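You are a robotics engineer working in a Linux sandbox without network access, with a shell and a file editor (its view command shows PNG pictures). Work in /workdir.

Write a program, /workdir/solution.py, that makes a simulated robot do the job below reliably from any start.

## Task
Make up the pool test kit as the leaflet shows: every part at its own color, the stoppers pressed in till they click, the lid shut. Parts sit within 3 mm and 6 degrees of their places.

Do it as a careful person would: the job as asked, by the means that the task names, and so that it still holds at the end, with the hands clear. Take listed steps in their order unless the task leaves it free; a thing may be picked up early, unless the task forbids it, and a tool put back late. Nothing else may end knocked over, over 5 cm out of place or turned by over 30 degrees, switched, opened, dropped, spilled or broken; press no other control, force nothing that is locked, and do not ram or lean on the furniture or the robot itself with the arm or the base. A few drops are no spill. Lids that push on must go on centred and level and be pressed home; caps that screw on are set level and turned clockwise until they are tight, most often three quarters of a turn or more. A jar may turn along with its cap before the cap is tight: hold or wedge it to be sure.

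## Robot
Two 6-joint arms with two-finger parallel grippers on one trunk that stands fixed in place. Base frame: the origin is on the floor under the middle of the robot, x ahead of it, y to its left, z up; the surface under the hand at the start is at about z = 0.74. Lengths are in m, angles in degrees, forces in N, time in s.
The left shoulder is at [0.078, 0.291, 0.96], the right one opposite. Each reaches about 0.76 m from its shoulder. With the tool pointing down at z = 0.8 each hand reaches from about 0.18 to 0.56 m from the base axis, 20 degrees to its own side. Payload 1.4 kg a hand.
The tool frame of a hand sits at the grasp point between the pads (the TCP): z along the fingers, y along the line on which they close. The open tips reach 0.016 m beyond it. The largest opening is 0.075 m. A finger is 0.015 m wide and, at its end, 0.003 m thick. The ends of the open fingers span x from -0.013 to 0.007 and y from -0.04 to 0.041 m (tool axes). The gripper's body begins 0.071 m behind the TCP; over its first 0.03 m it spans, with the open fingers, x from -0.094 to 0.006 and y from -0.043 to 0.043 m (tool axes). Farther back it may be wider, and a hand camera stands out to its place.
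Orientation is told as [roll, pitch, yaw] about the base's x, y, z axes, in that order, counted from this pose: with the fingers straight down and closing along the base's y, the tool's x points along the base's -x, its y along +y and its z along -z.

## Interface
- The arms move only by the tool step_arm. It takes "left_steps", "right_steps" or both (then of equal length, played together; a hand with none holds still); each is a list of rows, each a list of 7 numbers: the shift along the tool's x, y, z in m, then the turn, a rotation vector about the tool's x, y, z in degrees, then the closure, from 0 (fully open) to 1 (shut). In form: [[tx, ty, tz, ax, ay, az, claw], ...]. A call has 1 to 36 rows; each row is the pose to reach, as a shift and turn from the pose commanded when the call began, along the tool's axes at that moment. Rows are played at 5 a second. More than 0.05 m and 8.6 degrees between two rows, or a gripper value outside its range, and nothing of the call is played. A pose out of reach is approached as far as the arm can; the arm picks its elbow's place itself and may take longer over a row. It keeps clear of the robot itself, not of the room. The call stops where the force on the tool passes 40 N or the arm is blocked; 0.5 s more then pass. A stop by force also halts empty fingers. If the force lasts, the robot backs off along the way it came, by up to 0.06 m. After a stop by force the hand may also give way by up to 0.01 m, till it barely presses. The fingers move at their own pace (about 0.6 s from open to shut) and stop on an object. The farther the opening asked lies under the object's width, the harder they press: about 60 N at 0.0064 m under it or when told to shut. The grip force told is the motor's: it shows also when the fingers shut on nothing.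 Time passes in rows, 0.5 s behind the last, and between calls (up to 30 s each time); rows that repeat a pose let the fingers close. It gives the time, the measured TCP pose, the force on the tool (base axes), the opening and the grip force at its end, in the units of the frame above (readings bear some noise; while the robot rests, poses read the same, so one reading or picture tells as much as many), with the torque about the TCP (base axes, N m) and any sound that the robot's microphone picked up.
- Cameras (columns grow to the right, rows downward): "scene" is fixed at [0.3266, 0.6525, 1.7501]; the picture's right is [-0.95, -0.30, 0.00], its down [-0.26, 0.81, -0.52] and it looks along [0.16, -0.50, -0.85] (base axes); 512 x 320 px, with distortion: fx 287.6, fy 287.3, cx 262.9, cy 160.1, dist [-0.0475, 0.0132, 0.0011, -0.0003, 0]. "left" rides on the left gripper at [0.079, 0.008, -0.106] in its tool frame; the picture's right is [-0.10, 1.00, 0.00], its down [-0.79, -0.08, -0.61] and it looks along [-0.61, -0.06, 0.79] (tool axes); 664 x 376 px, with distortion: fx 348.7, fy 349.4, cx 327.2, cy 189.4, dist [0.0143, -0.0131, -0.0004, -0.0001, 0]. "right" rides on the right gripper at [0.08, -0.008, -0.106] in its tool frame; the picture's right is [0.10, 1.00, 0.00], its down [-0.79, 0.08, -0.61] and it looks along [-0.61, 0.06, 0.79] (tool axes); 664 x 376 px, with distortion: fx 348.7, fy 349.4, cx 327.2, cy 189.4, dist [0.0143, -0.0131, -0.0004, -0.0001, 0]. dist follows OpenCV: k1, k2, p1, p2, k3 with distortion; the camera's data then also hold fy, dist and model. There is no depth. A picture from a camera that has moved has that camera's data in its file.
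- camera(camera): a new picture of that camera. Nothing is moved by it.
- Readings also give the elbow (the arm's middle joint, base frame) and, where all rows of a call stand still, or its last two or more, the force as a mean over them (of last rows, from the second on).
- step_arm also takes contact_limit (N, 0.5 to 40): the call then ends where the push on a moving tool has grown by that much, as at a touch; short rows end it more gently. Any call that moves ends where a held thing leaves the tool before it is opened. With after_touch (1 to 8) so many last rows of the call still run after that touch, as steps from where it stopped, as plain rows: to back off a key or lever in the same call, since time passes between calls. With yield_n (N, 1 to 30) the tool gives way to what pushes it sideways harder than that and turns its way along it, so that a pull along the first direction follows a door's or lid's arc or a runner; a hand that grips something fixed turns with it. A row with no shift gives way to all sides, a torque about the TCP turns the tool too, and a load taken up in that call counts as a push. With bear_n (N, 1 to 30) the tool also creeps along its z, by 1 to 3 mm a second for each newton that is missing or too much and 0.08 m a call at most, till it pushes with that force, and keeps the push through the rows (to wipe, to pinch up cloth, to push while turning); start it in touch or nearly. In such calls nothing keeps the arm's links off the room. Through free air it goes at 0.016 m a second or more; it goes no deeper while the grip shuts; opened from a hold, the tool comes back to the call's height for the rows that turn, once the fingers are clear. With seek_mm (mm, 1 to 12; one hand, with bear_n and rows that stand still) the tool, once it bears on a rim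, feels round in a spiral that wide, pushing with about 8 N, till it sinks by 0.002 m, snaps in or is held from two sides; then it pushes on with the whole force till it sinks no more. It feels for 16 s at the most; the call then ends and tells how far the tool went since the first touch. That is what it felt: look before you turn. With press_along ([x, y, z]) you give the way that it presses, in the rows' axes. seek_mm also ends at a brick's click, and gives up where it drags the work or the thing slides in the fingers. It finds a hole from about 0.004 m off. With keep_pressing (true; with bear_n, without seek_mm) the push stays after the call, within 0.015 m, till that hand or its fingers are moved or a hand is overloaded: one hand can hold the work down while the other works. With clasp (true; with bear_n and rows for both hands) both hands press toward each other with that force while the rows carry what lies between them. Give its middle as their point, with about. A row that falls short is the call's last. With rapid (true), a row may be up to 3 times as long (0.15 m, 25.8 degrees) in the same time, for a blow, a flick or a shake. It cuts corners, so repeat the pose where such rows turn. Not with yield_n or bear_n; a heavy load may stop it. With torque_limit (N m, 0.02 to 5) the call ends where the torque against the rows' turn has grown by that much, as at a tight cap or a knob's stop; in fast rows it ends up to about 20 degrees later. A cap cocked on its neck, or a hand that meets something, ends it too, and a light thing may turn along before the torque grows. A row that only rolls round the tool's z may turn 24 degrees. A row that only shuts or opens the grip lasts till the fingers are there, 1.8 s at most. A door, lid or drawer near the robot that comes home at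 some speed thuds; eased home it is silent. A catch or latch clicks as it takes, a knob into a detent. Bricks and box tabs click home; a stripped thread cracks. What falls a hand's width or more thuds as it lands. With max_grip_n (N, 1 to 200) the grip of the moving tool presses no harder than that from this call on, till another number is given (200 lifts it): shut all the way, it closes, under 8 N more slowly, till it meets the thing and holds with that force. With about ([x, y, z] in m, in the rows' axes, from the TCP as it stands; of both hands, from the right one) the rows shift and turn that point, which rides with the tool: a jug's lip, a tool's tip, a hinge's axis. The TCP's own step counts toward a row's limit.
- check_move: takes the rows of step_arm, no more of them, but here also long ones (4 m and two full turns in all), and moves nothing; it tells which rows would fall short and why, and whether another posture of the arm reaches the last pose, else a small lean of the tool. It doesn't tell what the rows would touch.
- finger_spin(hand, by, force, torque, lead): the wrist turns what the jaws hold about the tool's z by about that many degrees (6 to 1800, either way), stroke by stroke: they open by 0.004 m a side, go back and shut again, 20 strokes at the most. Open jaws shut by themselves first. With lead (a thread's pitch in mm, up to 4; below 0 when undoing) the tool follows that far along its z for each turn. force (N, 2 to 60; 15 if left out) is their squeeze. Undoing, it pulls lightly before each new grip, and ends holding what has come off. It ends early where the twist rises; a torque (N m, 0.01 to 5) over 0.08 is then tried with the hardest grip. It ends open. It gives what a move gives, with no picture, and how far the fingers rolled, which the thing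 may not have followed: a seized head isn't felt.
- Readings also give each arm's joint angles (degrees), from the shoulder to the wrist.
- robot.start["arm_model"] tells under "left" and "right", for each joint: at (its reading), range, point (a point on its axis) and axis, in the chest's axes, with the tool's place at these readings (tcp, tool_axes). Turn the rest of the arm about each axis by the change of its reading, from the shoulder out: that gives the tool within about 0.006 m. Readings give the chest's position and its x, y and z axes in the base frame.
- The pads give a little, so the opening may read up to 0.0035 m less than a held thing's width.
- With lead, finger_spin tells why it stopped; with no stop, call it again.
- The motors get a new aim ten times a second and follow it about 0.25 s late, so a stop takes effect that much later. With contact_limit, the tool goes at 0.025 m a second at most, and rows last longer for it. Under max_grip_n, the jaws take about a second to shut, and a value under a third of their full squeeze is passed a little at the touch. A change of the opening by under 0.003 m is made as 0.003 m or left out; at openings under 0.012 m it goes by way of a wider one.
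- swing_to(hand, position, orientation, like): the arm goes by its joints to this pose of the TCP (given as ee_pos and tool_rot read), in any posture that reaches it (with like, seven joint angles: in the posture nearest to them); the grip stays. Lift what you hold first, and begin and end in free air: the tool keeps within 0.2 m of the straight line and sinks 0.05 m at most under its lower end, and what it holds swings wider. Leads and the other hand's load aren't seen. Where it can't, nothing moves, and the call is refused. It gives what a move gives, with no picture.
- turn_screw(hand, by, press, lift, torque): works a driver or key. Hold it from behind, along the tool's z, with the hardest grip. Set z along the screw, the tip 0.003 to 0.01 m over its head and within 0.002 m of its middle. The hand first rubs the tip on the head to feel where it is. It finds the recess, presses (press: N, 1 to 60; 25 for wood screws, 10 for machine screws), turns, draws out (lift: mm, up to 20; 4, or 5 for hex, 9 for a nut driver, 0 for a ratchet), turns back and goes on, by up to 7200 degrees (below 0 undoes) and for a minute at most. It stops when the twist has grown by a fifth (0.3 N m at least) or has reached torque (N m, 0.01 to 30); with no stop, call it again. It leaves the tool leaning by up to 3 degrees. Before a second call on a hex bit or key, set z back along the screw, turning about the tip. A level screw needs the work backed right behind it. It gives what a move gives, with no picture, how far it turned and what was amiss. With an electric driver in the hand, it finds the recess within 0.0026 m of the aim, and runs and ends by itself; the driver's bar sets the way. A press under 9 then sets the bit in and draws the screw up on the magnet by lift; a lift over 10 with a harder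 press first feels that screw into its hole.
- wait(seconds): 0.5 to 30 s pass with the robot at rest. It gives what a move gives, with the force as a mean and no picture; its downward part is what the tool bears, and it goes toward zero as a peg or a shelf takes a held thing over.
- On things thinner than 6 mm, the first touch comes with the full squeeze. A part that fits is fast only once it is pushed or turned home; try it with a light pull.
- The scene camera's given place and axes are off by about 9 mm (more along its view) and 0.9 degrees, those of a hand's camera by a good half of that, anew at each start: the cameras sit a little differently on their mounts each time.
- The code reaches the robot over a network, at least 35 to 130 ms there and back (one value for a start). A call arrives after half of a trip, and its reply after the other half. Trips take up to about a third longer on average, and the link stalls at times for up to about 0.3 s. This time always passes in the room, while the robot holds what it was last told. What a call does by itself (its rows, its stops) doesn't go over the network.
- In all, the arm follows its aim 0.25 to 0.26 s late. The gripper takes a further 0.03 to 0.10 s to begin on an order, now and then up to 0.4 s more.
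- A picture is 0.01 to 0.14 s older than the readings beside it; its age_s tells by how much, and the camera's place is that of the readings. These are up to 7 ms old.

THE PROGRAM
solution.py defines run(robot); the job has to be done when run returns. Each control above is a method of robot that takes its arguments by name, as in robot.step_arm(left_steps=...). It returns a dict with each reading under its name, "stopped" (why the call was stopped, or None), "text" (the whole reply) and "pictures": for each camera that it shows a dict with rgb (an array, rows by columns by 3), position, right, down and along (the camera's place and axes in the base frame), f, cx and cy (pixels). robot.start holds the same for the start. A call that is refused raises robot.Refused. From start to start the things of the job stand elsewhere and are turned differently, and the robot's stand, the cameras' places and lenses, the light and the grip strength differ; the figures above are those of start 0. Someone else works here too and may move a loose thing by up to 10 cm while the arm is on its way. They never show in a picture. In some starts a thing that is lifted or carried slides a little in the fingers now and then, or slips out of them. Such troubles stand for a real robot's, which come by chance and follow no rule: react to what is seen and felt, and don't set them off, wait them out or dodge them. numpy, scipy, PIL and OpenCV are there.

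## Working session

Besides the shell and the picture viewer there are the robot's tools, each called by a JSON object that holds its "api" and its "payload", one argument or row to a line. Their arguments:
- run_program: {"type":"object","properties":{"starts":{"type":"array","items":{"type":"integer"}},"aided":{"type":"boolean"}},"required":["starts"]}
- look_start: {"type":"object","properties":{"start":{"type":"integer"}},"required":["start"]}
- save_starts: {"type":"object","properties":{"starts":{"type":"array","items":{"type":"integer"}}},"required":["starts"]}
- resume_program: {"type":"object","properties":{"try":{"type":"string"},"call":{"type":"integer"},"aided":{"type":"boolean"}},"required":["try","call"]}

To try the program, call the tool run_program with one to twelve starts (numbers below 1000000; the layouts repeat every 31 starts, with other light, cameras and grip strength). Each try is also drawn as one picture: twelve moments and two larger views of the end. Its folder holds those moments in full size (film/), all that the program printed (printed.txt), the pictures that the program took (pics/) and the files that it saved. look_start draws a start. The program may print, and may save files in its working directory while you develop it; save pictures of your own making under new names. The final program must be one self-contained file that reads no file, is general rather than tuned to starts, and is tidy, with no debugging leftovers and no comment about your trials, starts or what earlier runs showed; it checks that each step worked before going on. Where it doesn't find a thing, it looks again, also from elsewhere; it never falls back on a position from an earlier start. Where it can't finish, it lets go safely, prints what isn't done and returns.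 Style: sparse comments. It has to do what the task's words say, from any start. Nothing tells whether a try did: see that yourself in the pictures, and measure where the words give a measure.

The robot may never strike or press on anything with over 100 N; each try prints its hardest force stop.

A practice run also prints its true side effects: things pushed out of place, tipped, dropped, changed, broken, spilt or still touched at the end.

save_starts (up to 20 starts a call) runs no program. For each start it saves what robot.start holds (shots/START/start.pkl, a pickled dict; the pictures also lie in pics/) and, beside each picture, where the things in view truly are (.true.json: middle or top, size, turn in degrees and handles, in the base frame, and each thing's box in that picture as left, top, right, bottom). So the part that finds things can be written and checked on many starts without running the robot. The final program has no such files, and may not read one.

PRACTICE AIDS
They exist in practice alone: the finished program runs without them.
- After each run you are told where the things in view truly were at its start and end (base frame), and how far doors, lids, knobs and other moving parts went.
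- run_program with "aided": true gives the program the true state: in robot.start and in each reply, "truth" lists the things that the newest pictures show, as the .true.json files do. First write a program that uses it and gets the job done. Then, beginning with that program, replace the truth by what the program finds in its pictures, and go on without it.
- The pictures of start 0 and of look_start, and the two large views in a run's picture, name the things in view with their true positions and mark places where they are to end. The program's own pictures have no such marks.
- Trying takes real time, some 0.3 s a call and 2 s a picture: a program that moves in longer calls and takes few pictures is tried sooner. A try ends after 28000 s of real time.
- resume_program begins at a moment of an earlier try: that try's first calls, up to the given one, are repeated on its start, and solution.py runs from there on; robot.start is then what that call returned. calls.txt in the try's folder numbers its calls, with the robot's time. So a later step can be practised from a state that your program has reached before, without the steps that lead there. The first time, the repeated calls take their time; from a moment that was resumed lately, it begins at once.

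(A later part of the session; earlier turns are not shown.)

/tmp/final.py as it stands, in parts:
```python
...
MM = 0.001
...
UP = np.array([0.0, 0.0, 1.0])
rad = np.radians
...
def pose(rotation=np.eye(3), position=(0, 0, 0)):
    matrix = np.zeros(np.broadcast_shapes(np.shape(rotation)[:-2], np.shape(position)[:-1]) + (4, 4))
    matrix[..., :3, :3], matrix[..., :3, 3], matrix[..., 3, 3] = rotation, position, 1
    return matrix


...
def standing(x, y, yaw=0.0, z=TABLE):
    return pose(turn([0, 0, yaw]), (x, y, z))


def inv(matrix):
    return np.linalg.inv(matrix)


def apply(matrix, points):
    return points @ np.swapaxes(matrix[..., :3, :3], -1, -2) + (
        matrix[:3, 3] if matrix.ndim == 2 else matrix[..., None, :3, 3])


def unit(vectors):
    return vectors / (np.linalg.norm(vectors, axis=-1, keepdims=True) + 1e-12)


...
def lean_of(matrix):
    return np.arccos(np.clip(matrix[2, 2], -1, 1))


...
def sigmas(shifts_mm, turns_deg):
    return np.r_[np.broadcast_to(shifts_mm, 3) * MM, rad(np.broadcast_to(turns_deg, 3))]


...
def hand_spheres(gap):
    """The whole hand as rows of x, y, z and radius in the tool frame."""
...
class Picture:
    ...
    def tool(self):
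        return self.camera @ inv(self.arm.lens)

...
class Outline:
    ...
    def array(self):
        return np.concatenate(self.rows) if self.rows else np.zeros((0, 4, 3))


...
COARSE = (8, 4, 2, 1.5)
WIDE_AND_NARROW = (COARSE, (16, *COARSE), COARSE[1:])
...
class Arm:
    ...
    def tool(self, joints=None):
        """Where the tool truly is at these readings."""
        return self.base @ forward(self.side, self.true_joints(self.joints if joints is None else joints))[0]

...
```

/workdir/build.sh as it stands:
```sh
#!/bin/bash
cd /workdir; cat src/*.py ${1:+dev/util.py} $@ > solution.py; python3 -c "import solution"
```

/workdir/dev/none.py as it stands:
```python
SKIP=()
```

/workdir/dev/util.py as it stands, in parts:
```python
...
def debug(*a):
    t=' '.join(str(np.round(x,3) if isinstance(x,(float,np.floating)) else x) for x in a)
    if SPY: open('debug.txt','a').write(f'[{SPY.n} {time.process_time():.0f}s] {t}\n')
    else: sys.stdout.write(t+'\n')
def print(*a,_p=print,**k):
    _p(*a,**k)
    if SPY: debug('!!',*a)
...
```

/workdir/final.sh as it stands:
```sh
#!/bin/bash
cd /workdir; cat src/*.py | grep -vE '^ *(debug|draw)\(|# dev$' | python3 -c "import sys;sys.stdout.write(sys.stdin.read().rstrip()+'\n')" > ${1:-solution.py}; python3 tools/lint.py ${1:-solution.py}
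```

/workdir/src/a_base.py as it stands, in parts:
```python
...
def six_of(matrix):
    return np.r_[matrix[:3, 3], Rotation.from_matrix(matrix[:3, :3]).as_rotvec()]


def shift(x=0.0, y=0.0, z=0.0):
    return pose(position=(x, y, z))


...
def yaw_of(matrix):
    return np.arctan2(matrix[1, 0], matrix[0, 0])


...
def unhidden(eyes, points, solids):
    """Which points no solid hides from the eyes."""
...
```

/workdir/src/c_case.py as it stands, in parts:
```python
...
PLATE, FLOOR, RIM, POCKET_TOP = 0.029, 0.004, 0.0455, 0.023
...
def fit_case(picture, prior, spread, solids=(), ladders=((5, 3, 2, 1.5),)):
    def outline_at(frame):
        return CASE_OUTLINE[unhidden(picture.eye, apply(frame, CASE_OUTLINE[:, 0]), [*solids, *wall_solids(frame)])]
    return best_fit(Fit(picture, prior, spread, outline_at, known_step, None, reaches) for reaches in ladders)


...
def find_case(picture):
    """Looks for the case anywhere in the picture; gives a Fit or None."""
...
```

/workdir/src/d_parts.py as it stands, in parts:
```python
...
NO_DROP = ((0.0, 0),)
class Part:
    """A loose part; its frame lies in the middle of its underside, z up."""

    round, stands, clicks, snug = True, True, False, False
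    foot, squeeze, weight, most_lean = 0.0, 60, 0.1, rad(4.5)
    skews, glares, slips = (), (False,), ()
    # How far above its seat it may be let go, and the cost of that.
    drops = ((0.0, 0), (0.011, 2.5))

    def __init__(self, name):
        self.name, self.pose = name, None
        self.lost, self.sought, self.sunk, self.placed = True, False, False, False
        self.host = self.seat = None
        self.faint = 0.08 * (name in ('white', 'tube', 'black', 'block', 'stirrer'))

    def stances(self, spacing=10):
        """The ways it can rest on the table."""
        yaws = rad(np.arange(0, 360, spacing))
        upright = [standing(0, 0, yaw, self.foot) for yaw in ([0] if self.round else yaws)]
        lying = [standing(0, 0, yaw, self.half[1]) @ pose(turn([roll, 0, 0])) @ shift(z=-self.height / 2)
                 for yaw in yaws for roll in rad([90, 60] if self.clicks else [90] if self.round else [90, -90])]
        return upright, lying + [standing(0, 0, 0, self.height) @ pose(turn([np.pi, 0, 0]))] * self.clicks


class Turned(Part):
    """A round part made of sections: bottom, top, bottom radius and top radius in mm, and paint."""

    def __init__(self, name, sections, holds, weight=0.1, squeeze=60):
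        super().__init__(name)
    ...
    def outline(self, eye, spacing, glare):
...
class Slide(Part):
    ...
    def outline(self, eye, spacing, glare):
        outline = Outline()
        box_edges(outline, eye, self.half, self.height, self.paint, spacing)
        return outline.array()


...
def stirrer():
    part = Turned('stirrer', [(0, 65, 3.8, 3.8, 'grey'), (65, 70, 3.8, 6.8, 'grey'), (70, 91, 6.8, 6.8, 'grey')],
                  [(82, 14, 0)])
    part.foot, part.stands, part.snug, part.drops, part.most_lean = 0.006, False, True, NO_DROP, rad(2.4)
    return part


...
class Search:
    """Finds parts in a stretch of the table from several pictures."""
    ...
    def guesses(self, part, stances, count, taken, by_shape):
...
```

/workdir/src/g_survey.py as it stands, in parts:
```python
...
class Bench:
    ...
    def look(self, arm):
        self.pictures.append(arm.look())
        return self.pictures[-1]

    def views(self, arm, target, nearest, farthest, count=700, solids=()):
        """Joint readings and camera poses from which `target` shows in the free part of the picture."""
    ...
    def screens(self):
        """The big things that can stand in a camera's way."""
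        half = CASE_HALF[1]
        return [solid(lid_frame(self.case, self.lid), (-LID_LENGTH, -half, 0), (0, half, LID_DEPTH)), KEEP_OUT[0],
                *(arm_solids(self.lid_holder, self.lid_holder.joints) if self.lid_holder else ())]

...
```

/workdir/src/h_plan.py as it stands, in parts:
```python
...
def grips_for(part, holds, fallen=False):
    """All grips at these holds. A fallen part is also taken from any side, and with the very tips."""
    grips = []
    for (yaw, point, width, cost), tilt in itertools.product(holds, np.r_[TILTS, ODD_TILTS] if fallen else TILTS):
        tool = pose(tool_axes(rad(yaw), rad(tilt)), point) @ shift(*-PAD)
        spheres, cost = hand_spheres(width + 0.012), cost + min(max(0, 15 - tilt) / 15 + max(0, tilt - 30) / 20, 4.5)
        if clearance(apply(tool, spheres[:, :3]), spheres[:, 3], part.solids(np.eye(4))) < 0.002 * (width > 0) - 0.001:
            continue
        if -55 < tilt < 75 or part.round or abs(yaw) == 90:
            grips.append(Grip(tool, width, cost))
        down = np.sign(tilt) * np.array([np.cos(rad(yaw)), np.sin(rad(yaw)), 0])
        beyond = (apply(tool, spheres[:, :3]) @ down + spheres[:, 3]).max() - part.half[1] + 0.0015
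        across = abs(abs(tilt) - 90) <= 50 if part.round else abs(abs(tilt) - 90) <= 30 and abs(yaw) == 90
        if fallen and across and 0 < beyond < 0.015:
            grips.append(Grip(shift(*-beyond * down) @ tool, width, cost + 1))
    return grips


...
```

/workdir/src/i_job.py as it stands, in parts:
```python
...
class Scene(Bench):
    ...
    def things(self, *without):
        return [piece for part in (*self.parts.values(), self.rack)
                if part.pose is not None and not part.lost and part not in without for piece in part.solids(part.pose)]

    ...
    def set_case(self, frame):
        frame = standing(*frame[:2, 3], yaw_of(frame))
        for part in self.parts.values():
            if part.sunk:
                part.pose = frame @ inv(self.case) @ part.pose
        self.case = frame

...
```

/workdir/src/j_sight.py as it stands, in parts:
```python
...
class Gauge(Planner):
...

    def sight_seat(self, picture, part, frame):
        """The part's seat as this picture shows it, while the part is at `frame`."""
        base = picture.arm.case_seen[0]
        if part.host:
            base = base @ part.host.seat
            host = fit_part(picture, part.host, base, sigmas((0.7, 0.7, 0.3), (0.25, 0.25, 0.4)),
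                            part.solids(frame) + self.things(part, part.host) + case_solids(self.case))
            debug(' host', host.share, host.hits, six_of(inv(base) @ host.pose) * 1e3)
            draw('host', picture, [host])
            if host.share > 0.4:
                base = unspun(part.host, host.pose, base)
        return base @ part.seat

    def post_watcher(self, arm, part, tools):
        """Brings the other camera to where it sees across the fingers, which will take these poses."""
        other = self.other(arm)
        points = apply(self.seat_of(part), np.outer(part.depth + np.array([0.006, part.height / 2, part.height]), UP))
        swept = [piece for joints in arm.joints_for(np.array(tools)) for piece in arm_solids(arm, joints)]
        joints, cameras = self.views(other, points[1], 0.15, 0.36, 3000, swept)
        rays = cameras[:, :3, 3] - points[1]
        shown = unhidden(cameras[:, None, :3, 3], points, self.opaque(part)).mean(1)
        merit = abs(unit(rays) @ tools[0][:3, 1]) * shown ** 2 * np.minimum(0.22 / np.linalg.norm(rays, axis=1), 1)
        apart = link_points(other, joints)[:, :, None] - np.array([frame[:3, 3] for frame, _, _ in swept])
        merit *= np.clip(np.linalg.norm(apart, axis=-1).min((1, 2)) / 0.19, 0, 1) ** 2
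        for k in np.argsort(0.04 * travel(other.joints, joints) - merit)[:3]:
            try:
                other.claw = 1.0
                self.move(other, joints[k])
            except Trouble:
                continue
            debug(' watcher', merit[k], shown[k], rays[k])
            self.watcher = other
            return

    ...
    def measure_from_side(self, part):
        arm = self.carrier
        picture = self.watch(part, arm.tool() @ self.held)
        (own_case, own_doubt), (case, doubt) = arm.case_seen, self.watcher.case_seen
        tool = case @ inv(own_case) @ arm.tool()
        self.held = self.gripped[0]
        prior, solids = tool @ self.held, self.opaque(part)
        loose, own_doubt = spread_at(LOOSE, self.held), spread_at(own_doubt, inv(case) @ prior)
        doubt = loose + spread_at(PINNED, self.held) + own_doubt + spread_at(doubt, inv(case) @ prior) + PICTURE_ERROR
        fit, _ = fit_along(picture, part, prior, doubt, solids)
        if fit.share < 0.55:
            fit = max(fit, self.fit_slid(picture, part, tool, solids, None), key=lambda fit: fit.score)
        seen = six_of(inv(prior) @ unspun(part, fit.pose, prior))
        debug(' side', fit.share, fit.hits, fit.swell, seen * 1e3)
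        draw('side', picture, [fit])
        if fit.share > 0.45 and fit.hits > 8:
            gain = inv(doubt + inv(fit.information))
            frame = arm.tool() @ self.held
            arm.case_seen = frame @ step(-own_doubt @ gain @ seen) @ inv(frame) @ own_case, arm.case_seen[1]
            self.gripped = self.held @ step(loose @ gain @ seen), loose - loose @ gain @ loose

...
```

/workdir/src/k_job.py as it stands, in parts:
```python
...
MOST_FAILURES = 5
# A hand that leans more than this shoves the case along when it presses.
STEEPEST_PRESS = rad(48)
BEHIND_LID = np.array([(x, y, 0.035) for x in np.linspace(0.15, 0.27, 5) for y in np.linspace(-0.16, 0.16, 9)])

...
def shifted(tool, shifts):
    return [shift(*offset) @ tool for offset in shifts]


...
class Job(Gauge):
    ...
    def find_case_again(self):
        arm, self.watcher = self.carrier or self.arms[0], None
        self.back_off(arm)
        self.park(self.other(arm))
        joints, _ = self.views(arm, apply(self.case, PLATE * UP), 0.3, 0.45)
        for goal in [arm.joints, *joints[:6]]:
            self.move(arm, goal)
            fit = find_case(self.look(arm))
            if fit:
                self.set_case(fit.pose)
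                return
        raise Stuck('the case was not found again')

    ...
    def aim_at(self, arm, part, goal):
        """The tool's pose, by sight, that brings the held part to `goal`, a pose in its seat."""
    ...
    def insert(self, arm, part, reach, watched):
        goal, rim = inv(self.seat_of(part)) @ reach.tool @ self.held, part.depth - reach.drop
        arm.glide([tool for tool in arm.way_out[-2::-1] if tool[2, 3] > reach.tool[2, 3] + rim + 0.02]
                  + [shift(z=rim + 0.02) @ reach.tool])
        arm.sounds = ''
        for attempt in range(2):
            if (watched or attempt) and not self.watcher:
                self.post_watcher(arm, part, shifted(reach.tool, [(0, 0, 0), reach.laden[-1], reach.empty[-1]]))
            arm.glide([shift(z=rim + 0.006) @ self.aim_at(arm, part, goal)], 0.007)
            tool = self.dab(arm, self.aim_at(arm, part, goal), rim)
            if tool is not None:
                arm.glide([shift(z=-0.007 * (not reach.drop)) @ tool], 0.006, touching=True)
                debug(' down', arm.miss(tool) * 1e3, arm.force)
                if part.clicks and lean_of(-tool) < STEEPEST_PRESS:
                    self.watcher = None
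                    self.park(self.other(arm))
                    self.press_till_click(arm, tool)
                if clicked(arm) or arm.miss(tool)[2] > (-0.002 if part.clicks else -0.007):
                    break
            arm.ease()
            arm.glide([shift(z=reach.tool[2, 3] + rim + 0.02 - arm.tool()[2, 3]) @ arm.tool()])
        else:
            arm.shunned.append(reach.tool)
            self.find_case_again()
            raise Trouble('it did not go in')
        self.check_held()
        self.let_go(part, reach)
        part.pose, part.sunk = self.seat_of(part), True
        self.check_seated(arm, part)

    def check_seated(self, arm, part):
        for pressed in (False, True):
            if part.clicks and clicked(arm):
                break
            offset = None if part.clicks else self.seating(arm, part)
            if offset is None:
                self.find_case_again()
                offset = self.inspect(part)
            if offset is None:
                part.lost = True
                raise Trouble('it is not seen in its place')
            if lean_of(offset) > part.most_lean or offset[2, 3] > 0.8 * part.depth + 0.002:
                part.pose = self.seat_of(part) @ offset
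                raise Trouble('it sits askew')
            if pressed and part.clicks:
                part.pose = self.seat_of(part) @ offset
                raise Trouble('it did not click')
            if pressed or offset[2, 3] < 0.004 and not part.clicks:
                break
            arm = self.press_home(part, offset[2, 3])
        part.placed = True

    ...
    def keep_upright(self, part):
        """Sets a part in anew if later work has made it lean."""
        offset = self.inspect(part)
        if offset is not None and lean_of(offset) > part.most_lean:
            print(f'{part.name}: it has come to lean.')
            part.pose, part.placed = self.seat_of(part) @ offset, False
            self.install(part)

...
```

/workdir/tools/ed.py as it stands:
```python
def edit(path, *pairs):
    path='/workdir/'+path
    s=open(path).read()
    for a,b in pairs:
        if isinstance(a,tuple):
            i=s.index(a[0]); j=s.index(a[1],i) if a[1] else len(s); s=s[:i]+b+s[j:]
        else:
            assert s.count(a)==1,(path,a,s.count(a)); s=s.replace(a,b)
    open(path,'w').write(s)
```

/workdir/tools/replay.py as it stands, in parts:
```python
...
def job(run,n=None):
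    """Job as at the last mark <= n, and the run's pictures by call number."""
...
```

{"api": "resume_program", "payload": {
  "try": "062_start68",
  "call": 106,
  "aided": true
}}

```text
start 68: the program ran to its end; ended at 1465 s after 935 calls; force stops 0; side effects: none; picture: runs/064_start68/film.png
truly, at the start (base frame, m): green reagent bottle middle [0.558, 0.389, 0.782], turned 62.0 degrees; red reagent bottle middle [0.363, -0.004, 0.782], turned 24.0 degrees; purple reagent bottle middle [0.448, 0.401, 0.782], turned 42.0 degrees; yellow reagent bottle middle [0.625, 0.269, 0.782], turned 42.0 degrees; black reagent bottle middle [0.377, 0.439, 0.782], turned -2.0 degrees; blue reagent bottle middle [0.403, 0.256, 0.782], turned -56.0 degrees; pink reagent bottle middle [0.507, 0.281, 0.782], turned 128.0 degrees; orange reagent bottle middle [0.374, 0.167, 0.782], turned 116.0 degrees; large brown reagent bottle middle [0.598, -0.338, 0.788], turned 37.0 degrees; large white reagent bottle middle [0.694, -0.385, 0.788], turned 25.0 degrees; twin comparator block middle [0.653, -0.229, 0.78], turned 82.0 degrees; red color slide middle [0.51, -0.275, 0.79], turned -76.0 degrees; yellow color slide middle [0.498, -0.226, 0.79], turned -76.0 degrees; sample tube middle [0.411, -0.218, 0.778], turned 26.0 degrees; stirrer middle [0.524, -0.323, 0.792], turned -76.0 degrees; red stopper middle [0.342, -0.248, 0.751], turned 8.0 degrees
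truly, at the end (base frame, m): green reagent bottle middle [0.558, 0.389, 0.782], turned 62.0 degrees; red reagent bottle middle [0.363, -0.004, 0.782], turned 24.0 degrees; purple reagent bottle middle [0.448, 0.401, 0.782], turned 42.0 degrees; yellow reagent bottle middle [0.625, 0.269, 0.782], turned 42.0 degrees; black reagent bottle middle [0.377, 0.439, 0.782], turned -2.0 degrees; blue reagent bottle middle [0.403, 0.256, 0.782], turned -56.0 degrees; pink reagent bottle middle [0.507, 0.281, 0.782], turned 128.0 degrees; orange reagent bottle middle [0.374, 0.167, 0.782], turned 116.0 degrees; large brown reagent bottle middle [0.598, -0.338, 0.788], turned 37.0 degrees; large white reagent bottle middle [0.542, -0.09, 0.792], turned 87.0 degrees; twin comparator block middle [0.653, -0.229, 0.78], turned 82.0 degrees; red color slide middle [0.509, -0.275, 0.79], turned -77.0 degrees; yellow color slide middle [0.498, -0.226, 0.79], turned -77.0 degrees; sample tube middle [0.49, -0.04, 0.782], turned 37.0 degrees; stirrer middle [0.491, -0.09, 0.79], turned -44.0 degrees; red stopper middle [0.342, -0.248, 0.751], turned 8.0 degrees
p right 25 24 away 0@491,-90
s right 31 24 away 0@491,-92
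p right 30 24 away 0@491,-90
s right 30 24 away 0@491,-90
p right 30 24 away 0@491,-90
s right 29 24 away 8@487,-94
p right 29 24 away 0@491,-90
s right 30 24 away 0@491,-90
p right 30 24 away 0@490,-90
s right 30 24 away 0@491,-90
p right 30 24 away 0@491,-90
s right 31 24 away 0@491,-90
p right 29 24 away 0@490,-90
s right 30 24 away 0@491,-90
p right 31 24 away 0@491,-90
s right 30 24 away 0@491,-91
p right 30 24 away 0@491,-90
s right 30 24 away 0@491,-91
p right 30 24 away 0@491,-90
s right 31 24 away 0@491,-90
p right 30 24 away 0@491,-90
s right 29 24 away 7@487,-93
p right 30 24 away 0@491,-90
s right 31 24 away 0@491,-90
```

```bash
cd /workdir/tools && python3 q3.py 064 2>&1 | sed -E 's/ +/ /g; s/064_start68//' | cut -c1-150; cd ..; grep -E "dab|down|!!| gap" runs/064_start68/debug.txt | sed -E 's/\[ +/[/g; s/ +/ /g; s/^\[[0-9]+ [0-9]+s\]//; s/(\.[0-9])[0-9]+/\1/g' | awk '/gap/{printf "\n%s", $2} /dab/{printf " | %s %s %s", $4,$5,$6} /!!/{printf " => %s %s", $2, $7}' | tail -24
```

```text
 214 r tilt25 yaw32 gap24 pad[-2.1 0.8 82.2] ease[0.2 -0.8 0.3] open[-0. 0.2 -0. ] out[35. -0. 77.] r1[0. -1. -15.] F4 before 0 after 0 
 283 r tilt30 yaw32 gap24 pad[0.6 -0.2 81.8] ease[-0.1 -0.3 0.4] open[0. 0. 0.] out[42. -2. 75.] r1[0. -1. -15.] F4 before 1 after 0 
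 318 r tilt30 yaw32 gap17 pad[2.5 -0.8 81.4] ease[-0.5 0.4 1. ] open[-0. -0.1 -0. ] out[0. -0. 0.] r1[-0. -0. -0.] F3 before 1 after 0 
 353 r tilt30 yaw32 gap24 pad[-1.4 -0.9 81.2] ease[-0.2 0.6 0.9] open[-0.4 -0.2 0.8] out[42. 1. 74.] r1[-0. 0. -15.] F7 before 1 after 0 
 433 r tilt29 yaw32 gap24 pad[-2.2 1. 81. ] ease[-0.1 -0.4 0.4] open[-0.1 0.5 -0. ] out[41. -1. 74.] r1[0. -1. -15.] F4 before 0 after 0 
 467 r tilt30 yaw32 gap17 pad[3.4 -0.3 79.5] ease[-0.1 0.8 0.4] open[0. -0.9 0.1] out[-0. 0. 1.] r1[0. 0. 0.] F3 before 2 after 0 
 503 r tilt30 yaw32 gap24 pad[-0.5 0.3 82. ] ease[0.2 0.7 0.4] open[-0.7 -0. 0.8] out[43. -1. 73.] r1[-0. 0. -15.] F4 before 0 after 0 
 572 r tilt30 yaw32 gap24 pad[-1. -0.2 81.3] ease[-0.1 -0.1 0.4] open[0.3 0.4 -0.3] out[42. -3. 74.] r1[1. -1. -15.] F4 before 0 after 0 
 606 r tilt30 yaw32 gap17 pad[3.3 1.2 81.1] ease[0.2 -0.2 0.1] open[-0.5 0.1 0.3] out[0. -0. 0.] r1[-0. 0. 0.] F3 before 0 after 0 
 641 r tilt29 yaw32 gap24 pad[-0.2 -0.1 81.6] ease[0.1 -0.1 0.1] open[-0. 0.1 -0. ] out[42. -1. 74.] r1[1. -1. -15.] F4 before 0 after 0 
 675 r tilt31 yaw32 gap17 pad[1.8 0.5 81. ] ease[-0.2 0.8 0.4] open[-0.9 -0.3 1. ] out[-0. -1. 0.] r1[0. 0. 0.] F4 before 0 after 0 
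 710 r tilt31 yaw32 gap24 pad[-1.9 1.1 81.8] ease[0. -0.3 0.6] open[-0.3 0.2 0.3] out[43. -3. 73.] r1[-0. -1. -15.] F6 before 1 after 0 
 744 r tilt30 yaw32 gap17 pad[4. -0.2 78.7] ease[-0.5 1.1 0.9] open[0.1 -0.4 -0.1] out[0. 0. -0.] r1[0. 0. 0.] F4 before 0 after 0 
 780 r tilt30 yaw32 gap24 pad[-0.5 0.3 80.9] ease[0.2 0.2 0.4] open[-0.6 -0.1 0.5] out[42. 1. 73.] r1[0. -0. -15.] F4 before 0 after 0 
 849 r tilt30 yaw32 gap24 pad[-2. -0.2 81.2] ease[0.2 0.2 0.7] open[0.1 0. -0.5] out[43. 0. 74.] r1[0. -1. -15.] F5 before 1 after 0 
 918 r tilt30 yaw32 gap24 pad[3. 0.7 79.9] ease[-0.1 0.1 0.4] open[0. -0.4 0. ] out[42. -1. 74.] r1[0. -1. -15.] F4 before 0 after 0 
 997 r tilt30 yaw32 gap24 pad[-3.1 1. 80.2] ease[-0.2 0.2 1. ] open[-0.6 0. 0.2] out[42. -0. 74.] r1[-1. -0. -15.] F4 before 0 after 0 
 1031 r tilt30 yaw32 gap17 pad[2. 0.7 79.8] ease[0.3 0. 0.5] open[-0.6 -0.3 -0.4] out[1. 0. -0.] r1[-0. -0. 0.] F4 before 1 after 0 
12.5 | [-0.4 -1.0 -9.0] => p 0@491,-90
12.6 | [0.3 -0.7 -9.4] => s 0@491,-92
12.6 | [1.8 0.5 -8.8] => p 0@491,-90
12.5 | [-0.4 1.4 -9.7] => s 0@491,-90
12.6 | [1.0 0.3 -7.7] => p 0@491,-90
12.6 | [-1.0 1.3 -9.5] => s 8@487,-94
12.6 | [-0.6 0.6 -9.0] => p 0@491,-90
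12.5 | [-0.5 0.6 -9.0] => s 0@491,-90
12.6 | [-0.4 0.3 -10.8] => p 0@490,-90
12.6 | [0.0 0.7 -9.1] => s 0@491,-90
12.6 | [-0.6 0.3 -10.2] => p 0@491,-90
12.5 | [0.2 -0.0 -10.8] => s 0@491,-90
12.6 | [0.1 -0.1 -8.7] => p 0@490,-90
12.5 | [0.4 0.4 -9.2] => s 0@491,-90
12.6 | [0.4 -0.7 -9.8 => p 0@491,-90
12.6 | [0.9 0.7 -8.6] => s 0@491,-91
12.6 | [0. -0.0 -10.6] => p 0@491,-90
12.6 | [-1.1 0.1 -10.3] => s 0@491,-91
12.6 | [-0.8 0.6 -9.1] => p 0@491,-90
12.6 | [-1.1 0.3 -9.9 => s 0@491,-90
12.5 | [0.8 0.8 -10.0] => p 0@491,-90
12.5 | [-0.1 0.8 -9.1 => s 7@487,-93
12.5 | [0.3 0.9 -10.2 => p 0@491,-90
12.5 | [-0.5 -0.1 -9.1 => s 0@491,-90
```

```bash
cd /workdir && cat > tools/q4.py <<'EOF'
import glob,re,numpy as np
R=[]
for f in sorted(glob.glob('/workdir/runs/0[4-6]*/debug.txt')):
    for l in open(f):
        m=re.search(r' done ([\d.]+) (\[.*\)\]) \[(.*?)\] true \[(.*?)\] tilt (\d+) z \[(.*?)\]',l)
        if m:
            z=[float(x) for x in m[6].split(',')];c=np.array([float(x) for x in m[4].split(',')])
            if abs(z[1]-z[0]-.0925)<.002 and abs(z[0]-.744)<.002:
                v=np.array([float(x) for x in m[3].split()]);mid=v[:2]+.0455*np.array([v[4],-v[3]])
                tr=np.array([(c[0]*1e3-40.6+25)%50-25,(c[1]*1e3+40.5+25)%50-25])
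                R.append((int(m[5]),np.degrees(np.hypot(v[3],v[4])/1e3),np.linalg.norm(mid),np.linalg.norm(tr),m[2].count('int64')))
R=np.array(R);np.set_printoptions(precision=1,suppress=True,linewidth=170)
up=R[R[:,0]<2];print(len(up),'lean',np.sort(up[:,1])[-12:],'mid',np.sort(up[:,2])[-12:],'true',np.sort(up[:,3])[-12:]);print(up[np.argsort(-up[:,2])[:8]].T);print(R[R[:,0]>=2].T)
EOF
python3 tools/q4.py
```

```text
90 lean [1.  1.  1.  1.  1.1 1.1 1.1 1.2 1.3 1.3 2.  2.7] mid [1.3 1.3 1.4 1.4 1.4 1.4 1.5 1.6 1.6 2.  2.3 3.1] true [1.6 1.6 1.6 1.6 1.7 1.7 1.7 1.7 2.8 2.8 3.6 3.6]
[[0.  0.  0.  0.  0.  0.  0.  0. ]
 [2.7 2.  0.7 0.4 0.7 1.  0.7 0.8]
 [3.1 2.3 2.  1.6 1.6 1.5 1.4 1.4]
 [1.5 1.6 0.6 0.6 1.6 0.6 0.6 0.6]
 [3.  3.  2.  2.  2.  3.  2.  2. ]]
[[6.  8.  2.  5.  8.  7.  7.  2.  8.  8.  7.  7. ]
 [5.1 6.4 1.2 4.3 7.2 5.9 5.6 2.2 7.5 7.8 6.2 6.7]
 [3.1 4.6 1.9 3.  5.2 4.6 4.7 1.9 5.  4.8 4.6 4.3]
 [3.6 5.  1.6 3.6 5.  4.4 3.9 2.5 5.  5.  4.4 4.4]
 [2.  2.  2.  2.  2.  2.  2.  2.  2.  3.  2.  3. ]]
```

```bash
cd /workdir && cat > tools/q5.py <<'EOF'
import glob,re,numpy as np,collections
R=[]
for f in sorted(glob.glob('/workdir/runs/0[5-6]*/debug.txt')):
    if f.split('/')[-2][:3] in('063','064'): continue
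    cur=None
    for l in open(f):
        m=re.search(r'\] ([a-z ]+) (left|right) tilt ([\d.]+) ([\d.]+)',l)
        if m: cur=dict(run=f.split('/')[-2],name=m[1],arm=m[2],tilt=round(float(m[3])),w=float(m[4]),case=None,host=None,dabs=0);R.append(cur)
        elif cur:
            m=re.search(r' case (left|right) ([\d.]+) (\d+)',l)
            if m and m[1]==cur['arm'] and not cur['dabs']: cur['case']=int(m[3])
            m=re.search(r' host ([\d.]+) (\d+)',l)
            if m and not cur['dabs']: cur['host']=int(m[2])
            cur['dabs']+=' dab ' in l
R=[r for r in R if r['dabs']]
G=collections.defaultdict(list)
for r in R: G[r['name'].split()[-1] if ' ' in r['name'] or r['name'] in('block','stirrer','tube') else 'bottle',r['tilt']//10*10].append(r)
for k in sorted(G):
    g=G[k];print(k,len(g),'dabs',dict(sorted(collections.Counter(r['dabs'] for r in g).items())),'min case',sorted(r['case'] for r in g)[:5],'host',sorted(r['host'] or 0 for r in g)[:5] if k[0] in('slide','stopper') else '')
EOF
python3 tools/q5.py; grep -n "class Rack" -A28 src/d_parts.py
```

```text
('block', 10) 18 dabs {1: 6, 2: 1, 3: 8, 7: 2, 10: 1} min case [27, 29, 30, 31, 31] host 
('block', 20) 5 dabs {1: 3, 2: 1, 4: 1} min case [35, 35, 39, 40, 139] host 
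('block', 30) 3 dabs {2: 1, 3: 1, 7: 1} min case [35, 36, 123] host 
('block', 40) 1 dabs {1: 1} min case [28] host 
('block', 50) 4 dabs {1: 3, 4: 1} min case [27, 30, 30, 38] host 
('bottle', 0) 9 dabs {1: 9} min case [30, 36, 56, 63, 64] host 
('bottle', 10) 43 dabs {1: 42, 2: 1} min case [31, 32, 35, 47, 49] host 
('bottle', 20) 68 dabs {1: 68} min case [33, 41, 59, 61, 64] host 
('bottle', 30) 136 dabs {1: 136} min case [45, 51, 77, 81, 107] host 
('bottle', 40) 15 dabs {1: 13, 2: 1, 4: 1} min case [56, 73, 80, 91, 122] host 
('bottle', 50) 22 dabs {1: 21, 2: 1} min case [8, 11, 19, 23, 35] host 
('bottle', 60) 5 dabs {1: 4, 2: 1} min case [0, 1, 12, 52, 103] host 
('bottle', 70) 3 dabs {1: 2, 2: 1} min case [11, 22, 24] host 
('slide', 10) 23 dabs {1: 22, 3: 1} min case [47, 48, 51, 53, 57] host [118, 125, 128, 133, 136]
('slide', 20) 12 dabs {1: 9, 2: 3} min case [49, 56, 70, 74, 76] host [99, 107, 113, 127, 132]
('slide', 30) 20 dabs {1: 14, 2: 5, 3: 1} min case [17, 19, 20, 28, 29] host [70, 72, 75, 85, 88]
('slide', 40) 1 dabs {1: 1} min case [15] host [80]
('slide', 50) 1 dabs {1: 1} min case [0] host [43]
('slide', 60) 2 dabs {1: 1, 24: 1} min case [0, 0] host [0, 5]
('stirrer', 10) 12 dabs {1: 12} min case [119, 119, 120, 121, 123] host 
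('stirrer', 20) 7 dabs {1: 7} min case [110, 116, 118, 122, 126] host 
('stirrer', 30) 18 dabs {1: 15, 2: 2, 3: 1} min case [50, 52, 57, 59, 110] host 
('stopper', 0) 4 dabs {1: 4} min case [73, 82, 95, 103] host [30, 44, 68, 73]
('stopper', 10) 57 dabs {1: 49, 2: 4, 3: 2, 4: 1, 7: 1} min case [28, 29, 37, 38, 38] host [52, 54, 56, 56, 56]
('stopper', 20) 24 dabs {1: 20, 2: 2, 3: 1, 13: 1} min case [14, 17, 21, 28, 29] host [0, 15, 54, 57, 58]
('stopper', 40) 1 dabs {1: 1} min case [226] host [55]
('stopper', 50) 1 dabs {2: 1} min case [6] host [143]
('stopper', 60) 2 dabs {1: 1, 36: 1} min case [3, 36] host [4, 186]
('stopper', 70) 2 dabs {1: 1, 6: 1} min case [0, 5] host [18, 26]
('tube', 10) 13 dabs {1: 13} min case [55, 69, 84, 91, 102] host 
('tube', 20) 8 dabs {1: 7, 4: 1} min case [70, 76, 79, 85, 87] host 
('tube', 30) 6 dabs {1: 6} min case [59, 71, 73, 85, 104] host 
('tube', 50) 2 dabs {1: 1, 2: 1} min case [68, 77] host 
('tube', 60) 3 dabs {1: 2, 3: 1} min case [22, 34, 51] host 
204:class Rack(Part):
205-    """The stand, known by the stirrer and the slides that are still in it."""
206-
207-    round, height, half = False, 0.025, np.array([0.076, 0.021])
208-
209-    def __init__(self, parts):
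210-        super().__init__('rack')
211-        self.members = {parts[name]: shift(x, 0, parts[name].foot)
212-                        for name, x in (('stirrer', 0.05), ('red slide', 0), ('yellow slide', -0.05))}
213-
214-    @property
215-    def probes(self):
216-        return [(apply(place, point), paint) for part, place in self.members.items() for point, paint in part.probes]
217-
218-    solids = Slide.solids
219-
220-    def outline(self, eye, spacing, glare):
221-        rows = np.concatenate([part.outline(eye - place[:3, 3], spacing, glare) + np.outer([1, 0, 0, 0], place[:3, 3])
222-                               for part, place in self.members.items()])
223-        return rows[rows[:, 0, 2] > self.height + 0.002]
224-
225-
226-def bottle(name):
227-    return Turned(name, [(0, 5.2, 13, 13, None), (5.2, 49, 13.2, 13.2, name), (49, 58.3, 13, 10.4, None),
228-                         (58.3, 71, 10.4, 10.4, name), (71, 83, 10.4, 8.45, name), (83, 85, 8.45, 7.2, name)],
229-                  [(42, 26, 0), (66, 21, 2.5)], 0.4, 40)
230-
231-
232-def large_bottle(name):
```

```bash
cd /workdir/tools && cat > e.py <<'EOF'
from ed import edit
edit('src/d_parts.py',
 ("    foot, squeeze, weight, most_lean = 0.0, 60, 0.1, rad(4.5)\n",
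  "    foot, squeeze, weight, easy_tilt = 0.0, 60, 0.1, 30\n    most_lean, most_shift = rad(4.5), np.inf\n"),
 ("    part.foot, part.stands, part.snug, part.drops, part.most_lean = 0.006, False, True, NO_DROP, rad(2.4)\n",
  "    part.foot, part.stands, part.snug, part.drops, part.easy_tilt = 0.006, False, True, NO_DROP, 15\n"
  "    part.most_lean, part.most_shift = rad(3.3), 0.0028\n"),
 ('''self.clicks


class Turned''','''self.clicks

    def askew(self, offset):
        """Whether it sits badly with this pose in its seat's frame."""
        return lean_of(offset) > self.most_lean or np.hypot(*apply(offset, self.height / 2 * UP)[:2]) > self.most_shift


class Turned'''))
edit('src/h_plan.py',
 ("        spheres, cost = hand_spheres(width + 0.012), cost + min(max(0, 15 - tilt) / 15 + max(0, tilt - 30) / 20, 4.5)\n",
  "        spheres = hand_spheres(width + 0.012)\n        cost += min(max(0, 15 - tilt) / 15 + max(0, tilt - part.easy_tilt) / 20, 4.5)\n"))
edit('src/j_sight.py',
 ('''    def post_watcher(self, arm, part, tools):
        """Brings the other camera to where it sees across the fingers, which will take these poses."""
''','''    def post_watcher(self, arm, part, tools, sides):
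        """Brings the other camera to one of these sides of the fingers, which will take these poses."""
'''),
 ("        merit = abs(unit(rays) @ tools[0][:3, 1]) * shown ** 2 * np.minimum(0.22 / np.linalg.norm(rays, axis=1), 1)\n",
  "        merit = np.inner(unit(rays), sides).max(1) * shown ** 2 * np.minimum(0.22 / np.linalg.norm(rays, axis=1), 1)\n"),
 ("            gain = inv(doubt + inv(fit.information))\n",
  "            depth = np.r_[0.03 * unit(apply(inv(prior), picture.eye)), 0, 0, 0]\n"
  "            gain = inv(doubt + inv(fit.information) + np.outer(depth, depth))\n"),
 ('''    def sight_seat(self, picture, part, frame):''','''    def relocate_case(self, picture):
        """Parts in the wells spoil the search for rings, so the case is also fitted from all round its last pose."""
        last, fit = self.case, find_case(picture)
        for move in () if fit else CASE_MOVES:
            self.set_case(last @ move)
            fit = fit_case(picture, self.case, sigmas((10, 10, 2), (0.6, 0.6, 6)), self.things(), [(16, *COARSE)])
            if fit.hits > 50 and fit.share > 0.7:
                break
        else:
            pass
        self.set_case(fit.pose if fit else last)
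        return bool(fit)

    def sight_seat(self, picture, part, frame):'''))
edit('src/k_job.py',
 ("# A hand that leans more than this shoves the case along when it presses.\nSTEEPEST_PRESS = rad(48)\n",
  "# A hand that leans more than this hardly sees the seat, and shoves the case along when it presses.\nSTEEP = rad(48)\n"),
 ("""        arm.sounds = ''
        for attempt in range(2):
            if (watched or attempt) and not self.watcher:
                self.post_watcher(arm, part, shifted(reach.tool, [(0, 0, 0), reach.laden[-1], reach.empty[-1]]))
""","""        arm.sounds, steep = '', lean_of(-reach.tool) > STEEP
        tools = shifted(reach.tool, [(0, 0, 0), reach.laden[-1], reach.empty[-1]])
        _, across, ahead = reach.tool[:3, :3].T
        for attempt in range(2):
            if (watched or attempt) and not self.watcher:
                if steep:
                    self.post_watcher(arm, part, tools, [ahead * [1, 1, -1]])
                    self.aim_at(arm, part, goal)
                self.post_watcher(arm, part, tools, [across, -across])
"""),
 ("if part.clicks and lean_of(-tool) < STEEPEST_PRESS:","if part.clicks and not steep:"),
 ("            if lean_of(offset) > part.most_lean or offset[2, 3]","            if part.askew(offset) or offset[2, 3]"),
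 ("        if offset is not None and lean_of(offset) > part.most_lean:","        if offset is not None and part.askew(offset):"))
EOF
python3 e.py; cd ..; ./build.sh dev/none.py; cat > tools/q6.py <<'EOF'
from replay import *
S.debug=lambda*a:None
j,pics,L=job('062_start64',560)
print([p.name for p in j.parts.values() if p.sunk])
true=j.case.copy();rng=np.random.default_rng(0)
for n,p in pics.items():
    if n>557:
        t=time.time();f=fit_case(p,true,sigmas((10,10,2),(.6,.6,6)),j.things(),[(16,*COARSE)])
        print(n,'elev',round(np.degrees(np.arcsin(unit(p.eye-true[:3,3])[2]))),'dist',round(np.linalg.norm(p.eye-true[:3,3]),2),f.hits,f.tried,round(time.time()-t,3),end=' | ')
        for d in(5,10,15,20):
          for a in (0,8):
            ok=0
            for k in range(8):
                j.set_case(true@standing(d*MM*np.cos(k*.785),d*MM*np.sin(k*.785),rad(a*(-1)**k),0));g=fit_case(p,j.case,sigmas((10,10,2),(.6,.6,6)),j.things(),[(16,*COARSE)])
                ok+=np.linalg.norm((g.pose-f.pose)[:2,3])<.003
            print(ok,end=' ')
        j.set_case(true);print()
EOF
cd tools; python3 q6.py
```

```text
['yellow', 'black', 'orange', 'red', 'white', 'brown', 'purple', 'blue', 'green', 'pink', 'stirrer', 'tube', 'teal stopper', 'block']
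563 elev 48 dist 0.24 0 0 0.057 | 0 0 0 0 0 0 0 0 
566 elev 31 dist 0.46 37 50 0.062 | 8 4 7 2 4 2 2 0 
569 elev 52 dist 0.35 65 77 0.058 | 8 8 8 5 7 2 0 0 
572 elev 39 dist 0.37 61 63 0.062 | 8 7 6 2 3 0 0 1 
575 elev 31 dist 0.43 46 50 0.064 | 8 4 8 2 5 2 3 0 
578 elev 40 dist 0.45 69 78 0.064 | 8 4 7 1 3 0 0 0 
581 elev 44 dist 0.39 42 53 0.057 | 8 2 8 2 4 2 0 1 
```

```bash
cd /workdir/tools && cat > e.py <<'EOF'
from ed import edit
edit('src/d_parts.py',
 (('class Rack(Part):','    solids = Slide.solids\n\n    def outline(self, eye, spacing, glare):\n        rows = np.concatenate([part.outline'),
'''class Group(Part):
    """Parts that stand together, each at its place in a common frame."""

    def __init__(self, name, members):
        super().__init__(name)
        self.members = members

    @property
    def probes(self):
        return [(apply(place, point), paint) for part, place in self.members.items() for point, paint in part.probes]


class Rack(Group):
    """The stand, known by the stirrer and the slides that are still in it."""

    round, height, half = False, 0.025, np.array([0.076, 0.021])

    def __init__(self, parts):
        super().__init__('rack', {parts[name]: shift(x, 0, parts[name].foot)
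                                  for name, x in (('stirrer', 0.05), ('red slide', 0), ('yellow slide', -0.05))})

'''))
edit('src/j_sight.py',
 (('    def relocate_case(self, picture):','    def sight_seat(self, picture, part, frame):'),
'''    def find_filled_case(self, picture):
        """Looks for the case by the colours of what is in it, then by what shows of its rings; gives a Fit or None."""
        contents = Group('kit', {part: inv(self.case) @ part.pose for part in self.parts.values() if part.sunk})
        stances = [standing(0, 0, yaw_of(self.case) + yaw, 0) for yaw in rad(np.arange(-24, 25, 4))]
        search = Search([picture], self.case[:2, 3] - 0.28, self.case[:2, 3] + 0.28, [])
        for guess in [self.case, *(search.guesses(contents, stances, 4, [], False) if contents.members else ())]:
            solids = [piece for part, place in contents.members.items() for piece in part.solids(guess @ place)]
            fit = fit_case(picture, guess, sigmas((10, 10, 2), (0.6, 0.6, 6)), solids, WIDE_AND_NARROW)
            if fit.hits > 40 and fit.share > 0.7:
                return fit
        return None

'''))
edit('src/k_job.py',
 ("""        joints, _ = self.views(arm, apply(self.case, PLATE * UP), 0.3, 0.45)
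        for goal in [arm.joints, *joints[:6]]:
            self.move(arm, goal)
            fit = find_case(self.look(arm))
""","""        plate = apply(self.case, PLATE * UP)
        joints, cameras = self.views(arm, plate, 0.28, 0.42, 2000)
        merit = unit(cameras[:, :3, 3] - plate)[:, 2] * unhidden(cameras[:, :3, 3], plate, self.screens())
        for goal in [arm.joints, *joints[np.argsort(-merit)[:30:5]]]:
            self.move(arm, goal)
            picture = self.look(arm)
            fit = find_case(picture) or self.find_filled_case(picture)
"""))
EOF
python3 e.py; cd ..; ./build.sh dev/none.py; grep -n "^def unhidden" -A22 src/a_base.py; grep -n "^def clearance" -A16 src/a_base.py; cat > tools/q6.py <<'EOF'
from replay import *
S.debug=lambda*a:None
j,pics,L=job('062_start64',560)
true=j.case.copy();rng=np.random.default_rng(0)
for n,p in pics.items():
    if n>557:
        t=time.time();print(n,end=' | ')
        for d in(0,20,50,100):
          for a in (0,13):
            ok=bad=0
            for k in range(4):
                j.set_case(true@standing(d*MM*np.cos(k*1.57+.4),d*MM*np.sin(k*1.57+.4),rad(a*(-1)**k),0));g=j.find_filled_case(p)
                if g:
                    e=six_of(inv(true)@g.pose);good=np.linalg.norm(e[:2])<.004 and abs(e[5])<rad(1);ok+=good;bad+=not good
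            print(ok,'!%d'%bad if bad else '',end=' ')
        j.set_case(true);print(round((time.time()-t)/32,2))
EOF
cd tools; python3 q6.py
```

```text
132:def unhidden(eyes, points, solids):
133-    """Which points no solid hides from the eyes."""
134-    shown = np.ones(np.broadcast_shapes(eyes.shape, points.shape)[:-1], bool)
135-    for frame, half, rounding in solids:
136-        start = (eyes - frame[:3, 3]) @ frame[:3, :3]
137-        way = (points - eyes) @ frame[:3, :3] + 1e-9
138-        bound = np.sign(way) * (half - [0.1 * rounding, 0.1 * rounding, 0])
139-        enter, leave = ((-bound - start) / way).max(-1), ((bound - start) / way).min(-1)
140-        shown &= (enter > leave) | (leave < 0) | (enter > 0.99)
141-    return shown
142-
143-
144-# ---------------------------------------------------------------- arm kinematics
145-
146-UPPER_ARM, FOREARM, FOREARM_RISE, WRIST, HAND, HAND_OFFSET = 0.264, 0.245, 0.06, 0.074, 0.1663, 0.044
147-JOINT_LOW = rad([-140, -88, -88, -88, -88, -118])
148-JOINT_HIGH = rad([140, 118, 85, 88, 88, 118])
149-
150-
151-def shoulder(side):
152-    return np.array([0.06, 0.3 * side, 0.96])
153-
154-
113:def clearance(points, radii, solids):
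114-    """The least gap (FAR at most) between each set of spheres and the solids."""
115-    flat = points.reshape(-1, 3).astype(np.float32)
116-    radii = np.broadcast_to(radii, points.shape[:-1]).ravel()
117-    gaps = np.full(len(flat), FAR)
118-    columns, reach = np.ascontiguousarray(flat.T), FAR + radii.max(initial=0)
119-    for frame, half, rounding in solids:
120-        extent = abs(frame[:3, :3]) @ half + reach
121-        near = np.flatnonzero(abs(columns[2] - frame[2, 3]) < extent[2])
122-        for axis in (1, 0):
123-            near = near[abs(columns[axis, near] - frame[axis, 3]) < extent[axis]]
124-        if len(near):
125-            x, y, z = (abs((flat[near] - frame[:3, 3]) @ frame[:3, :3]) - half + [rounding, rounding, 0]).T
126-            side = np.hypot(np.maximum(x, 0), np.maximum(y, 0)) + np.minimum(np.maximum(x, y), 0) - rounding
127-            distance = np.hypot(np.maximum(side, 0), np.maximum(z, 0)) + np.minimum(np.maximum(side, z), 0)
128-            gaps[near] = np.minimum(gaps[near], distance - radii[near])
129-    return gaps.reshape(points.shape[:-1]).min(-1)
563 | 0  0  0  0  0  0  0  0  0.73
566 | 0  0  0  0  0  0  0  0  1.11
569 | 4  4  4  4  4  4  4  4  0.66
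572 | 4  4  4  4  4  4  4  4  0.4
575 | 4  4  4  4  4  4  4  4  0.38
578 | 4  4  4  4  4  4  4  4  0.54
581 | 4  2  4  2  3  3  3  3  0.64
```

```bash
cd /workdir; ./final.sh /tmp/x.py; ./build.sh dev/none.py
```

```text
undefined []
unused local outline 741 {'glare'}
2613 lines
```

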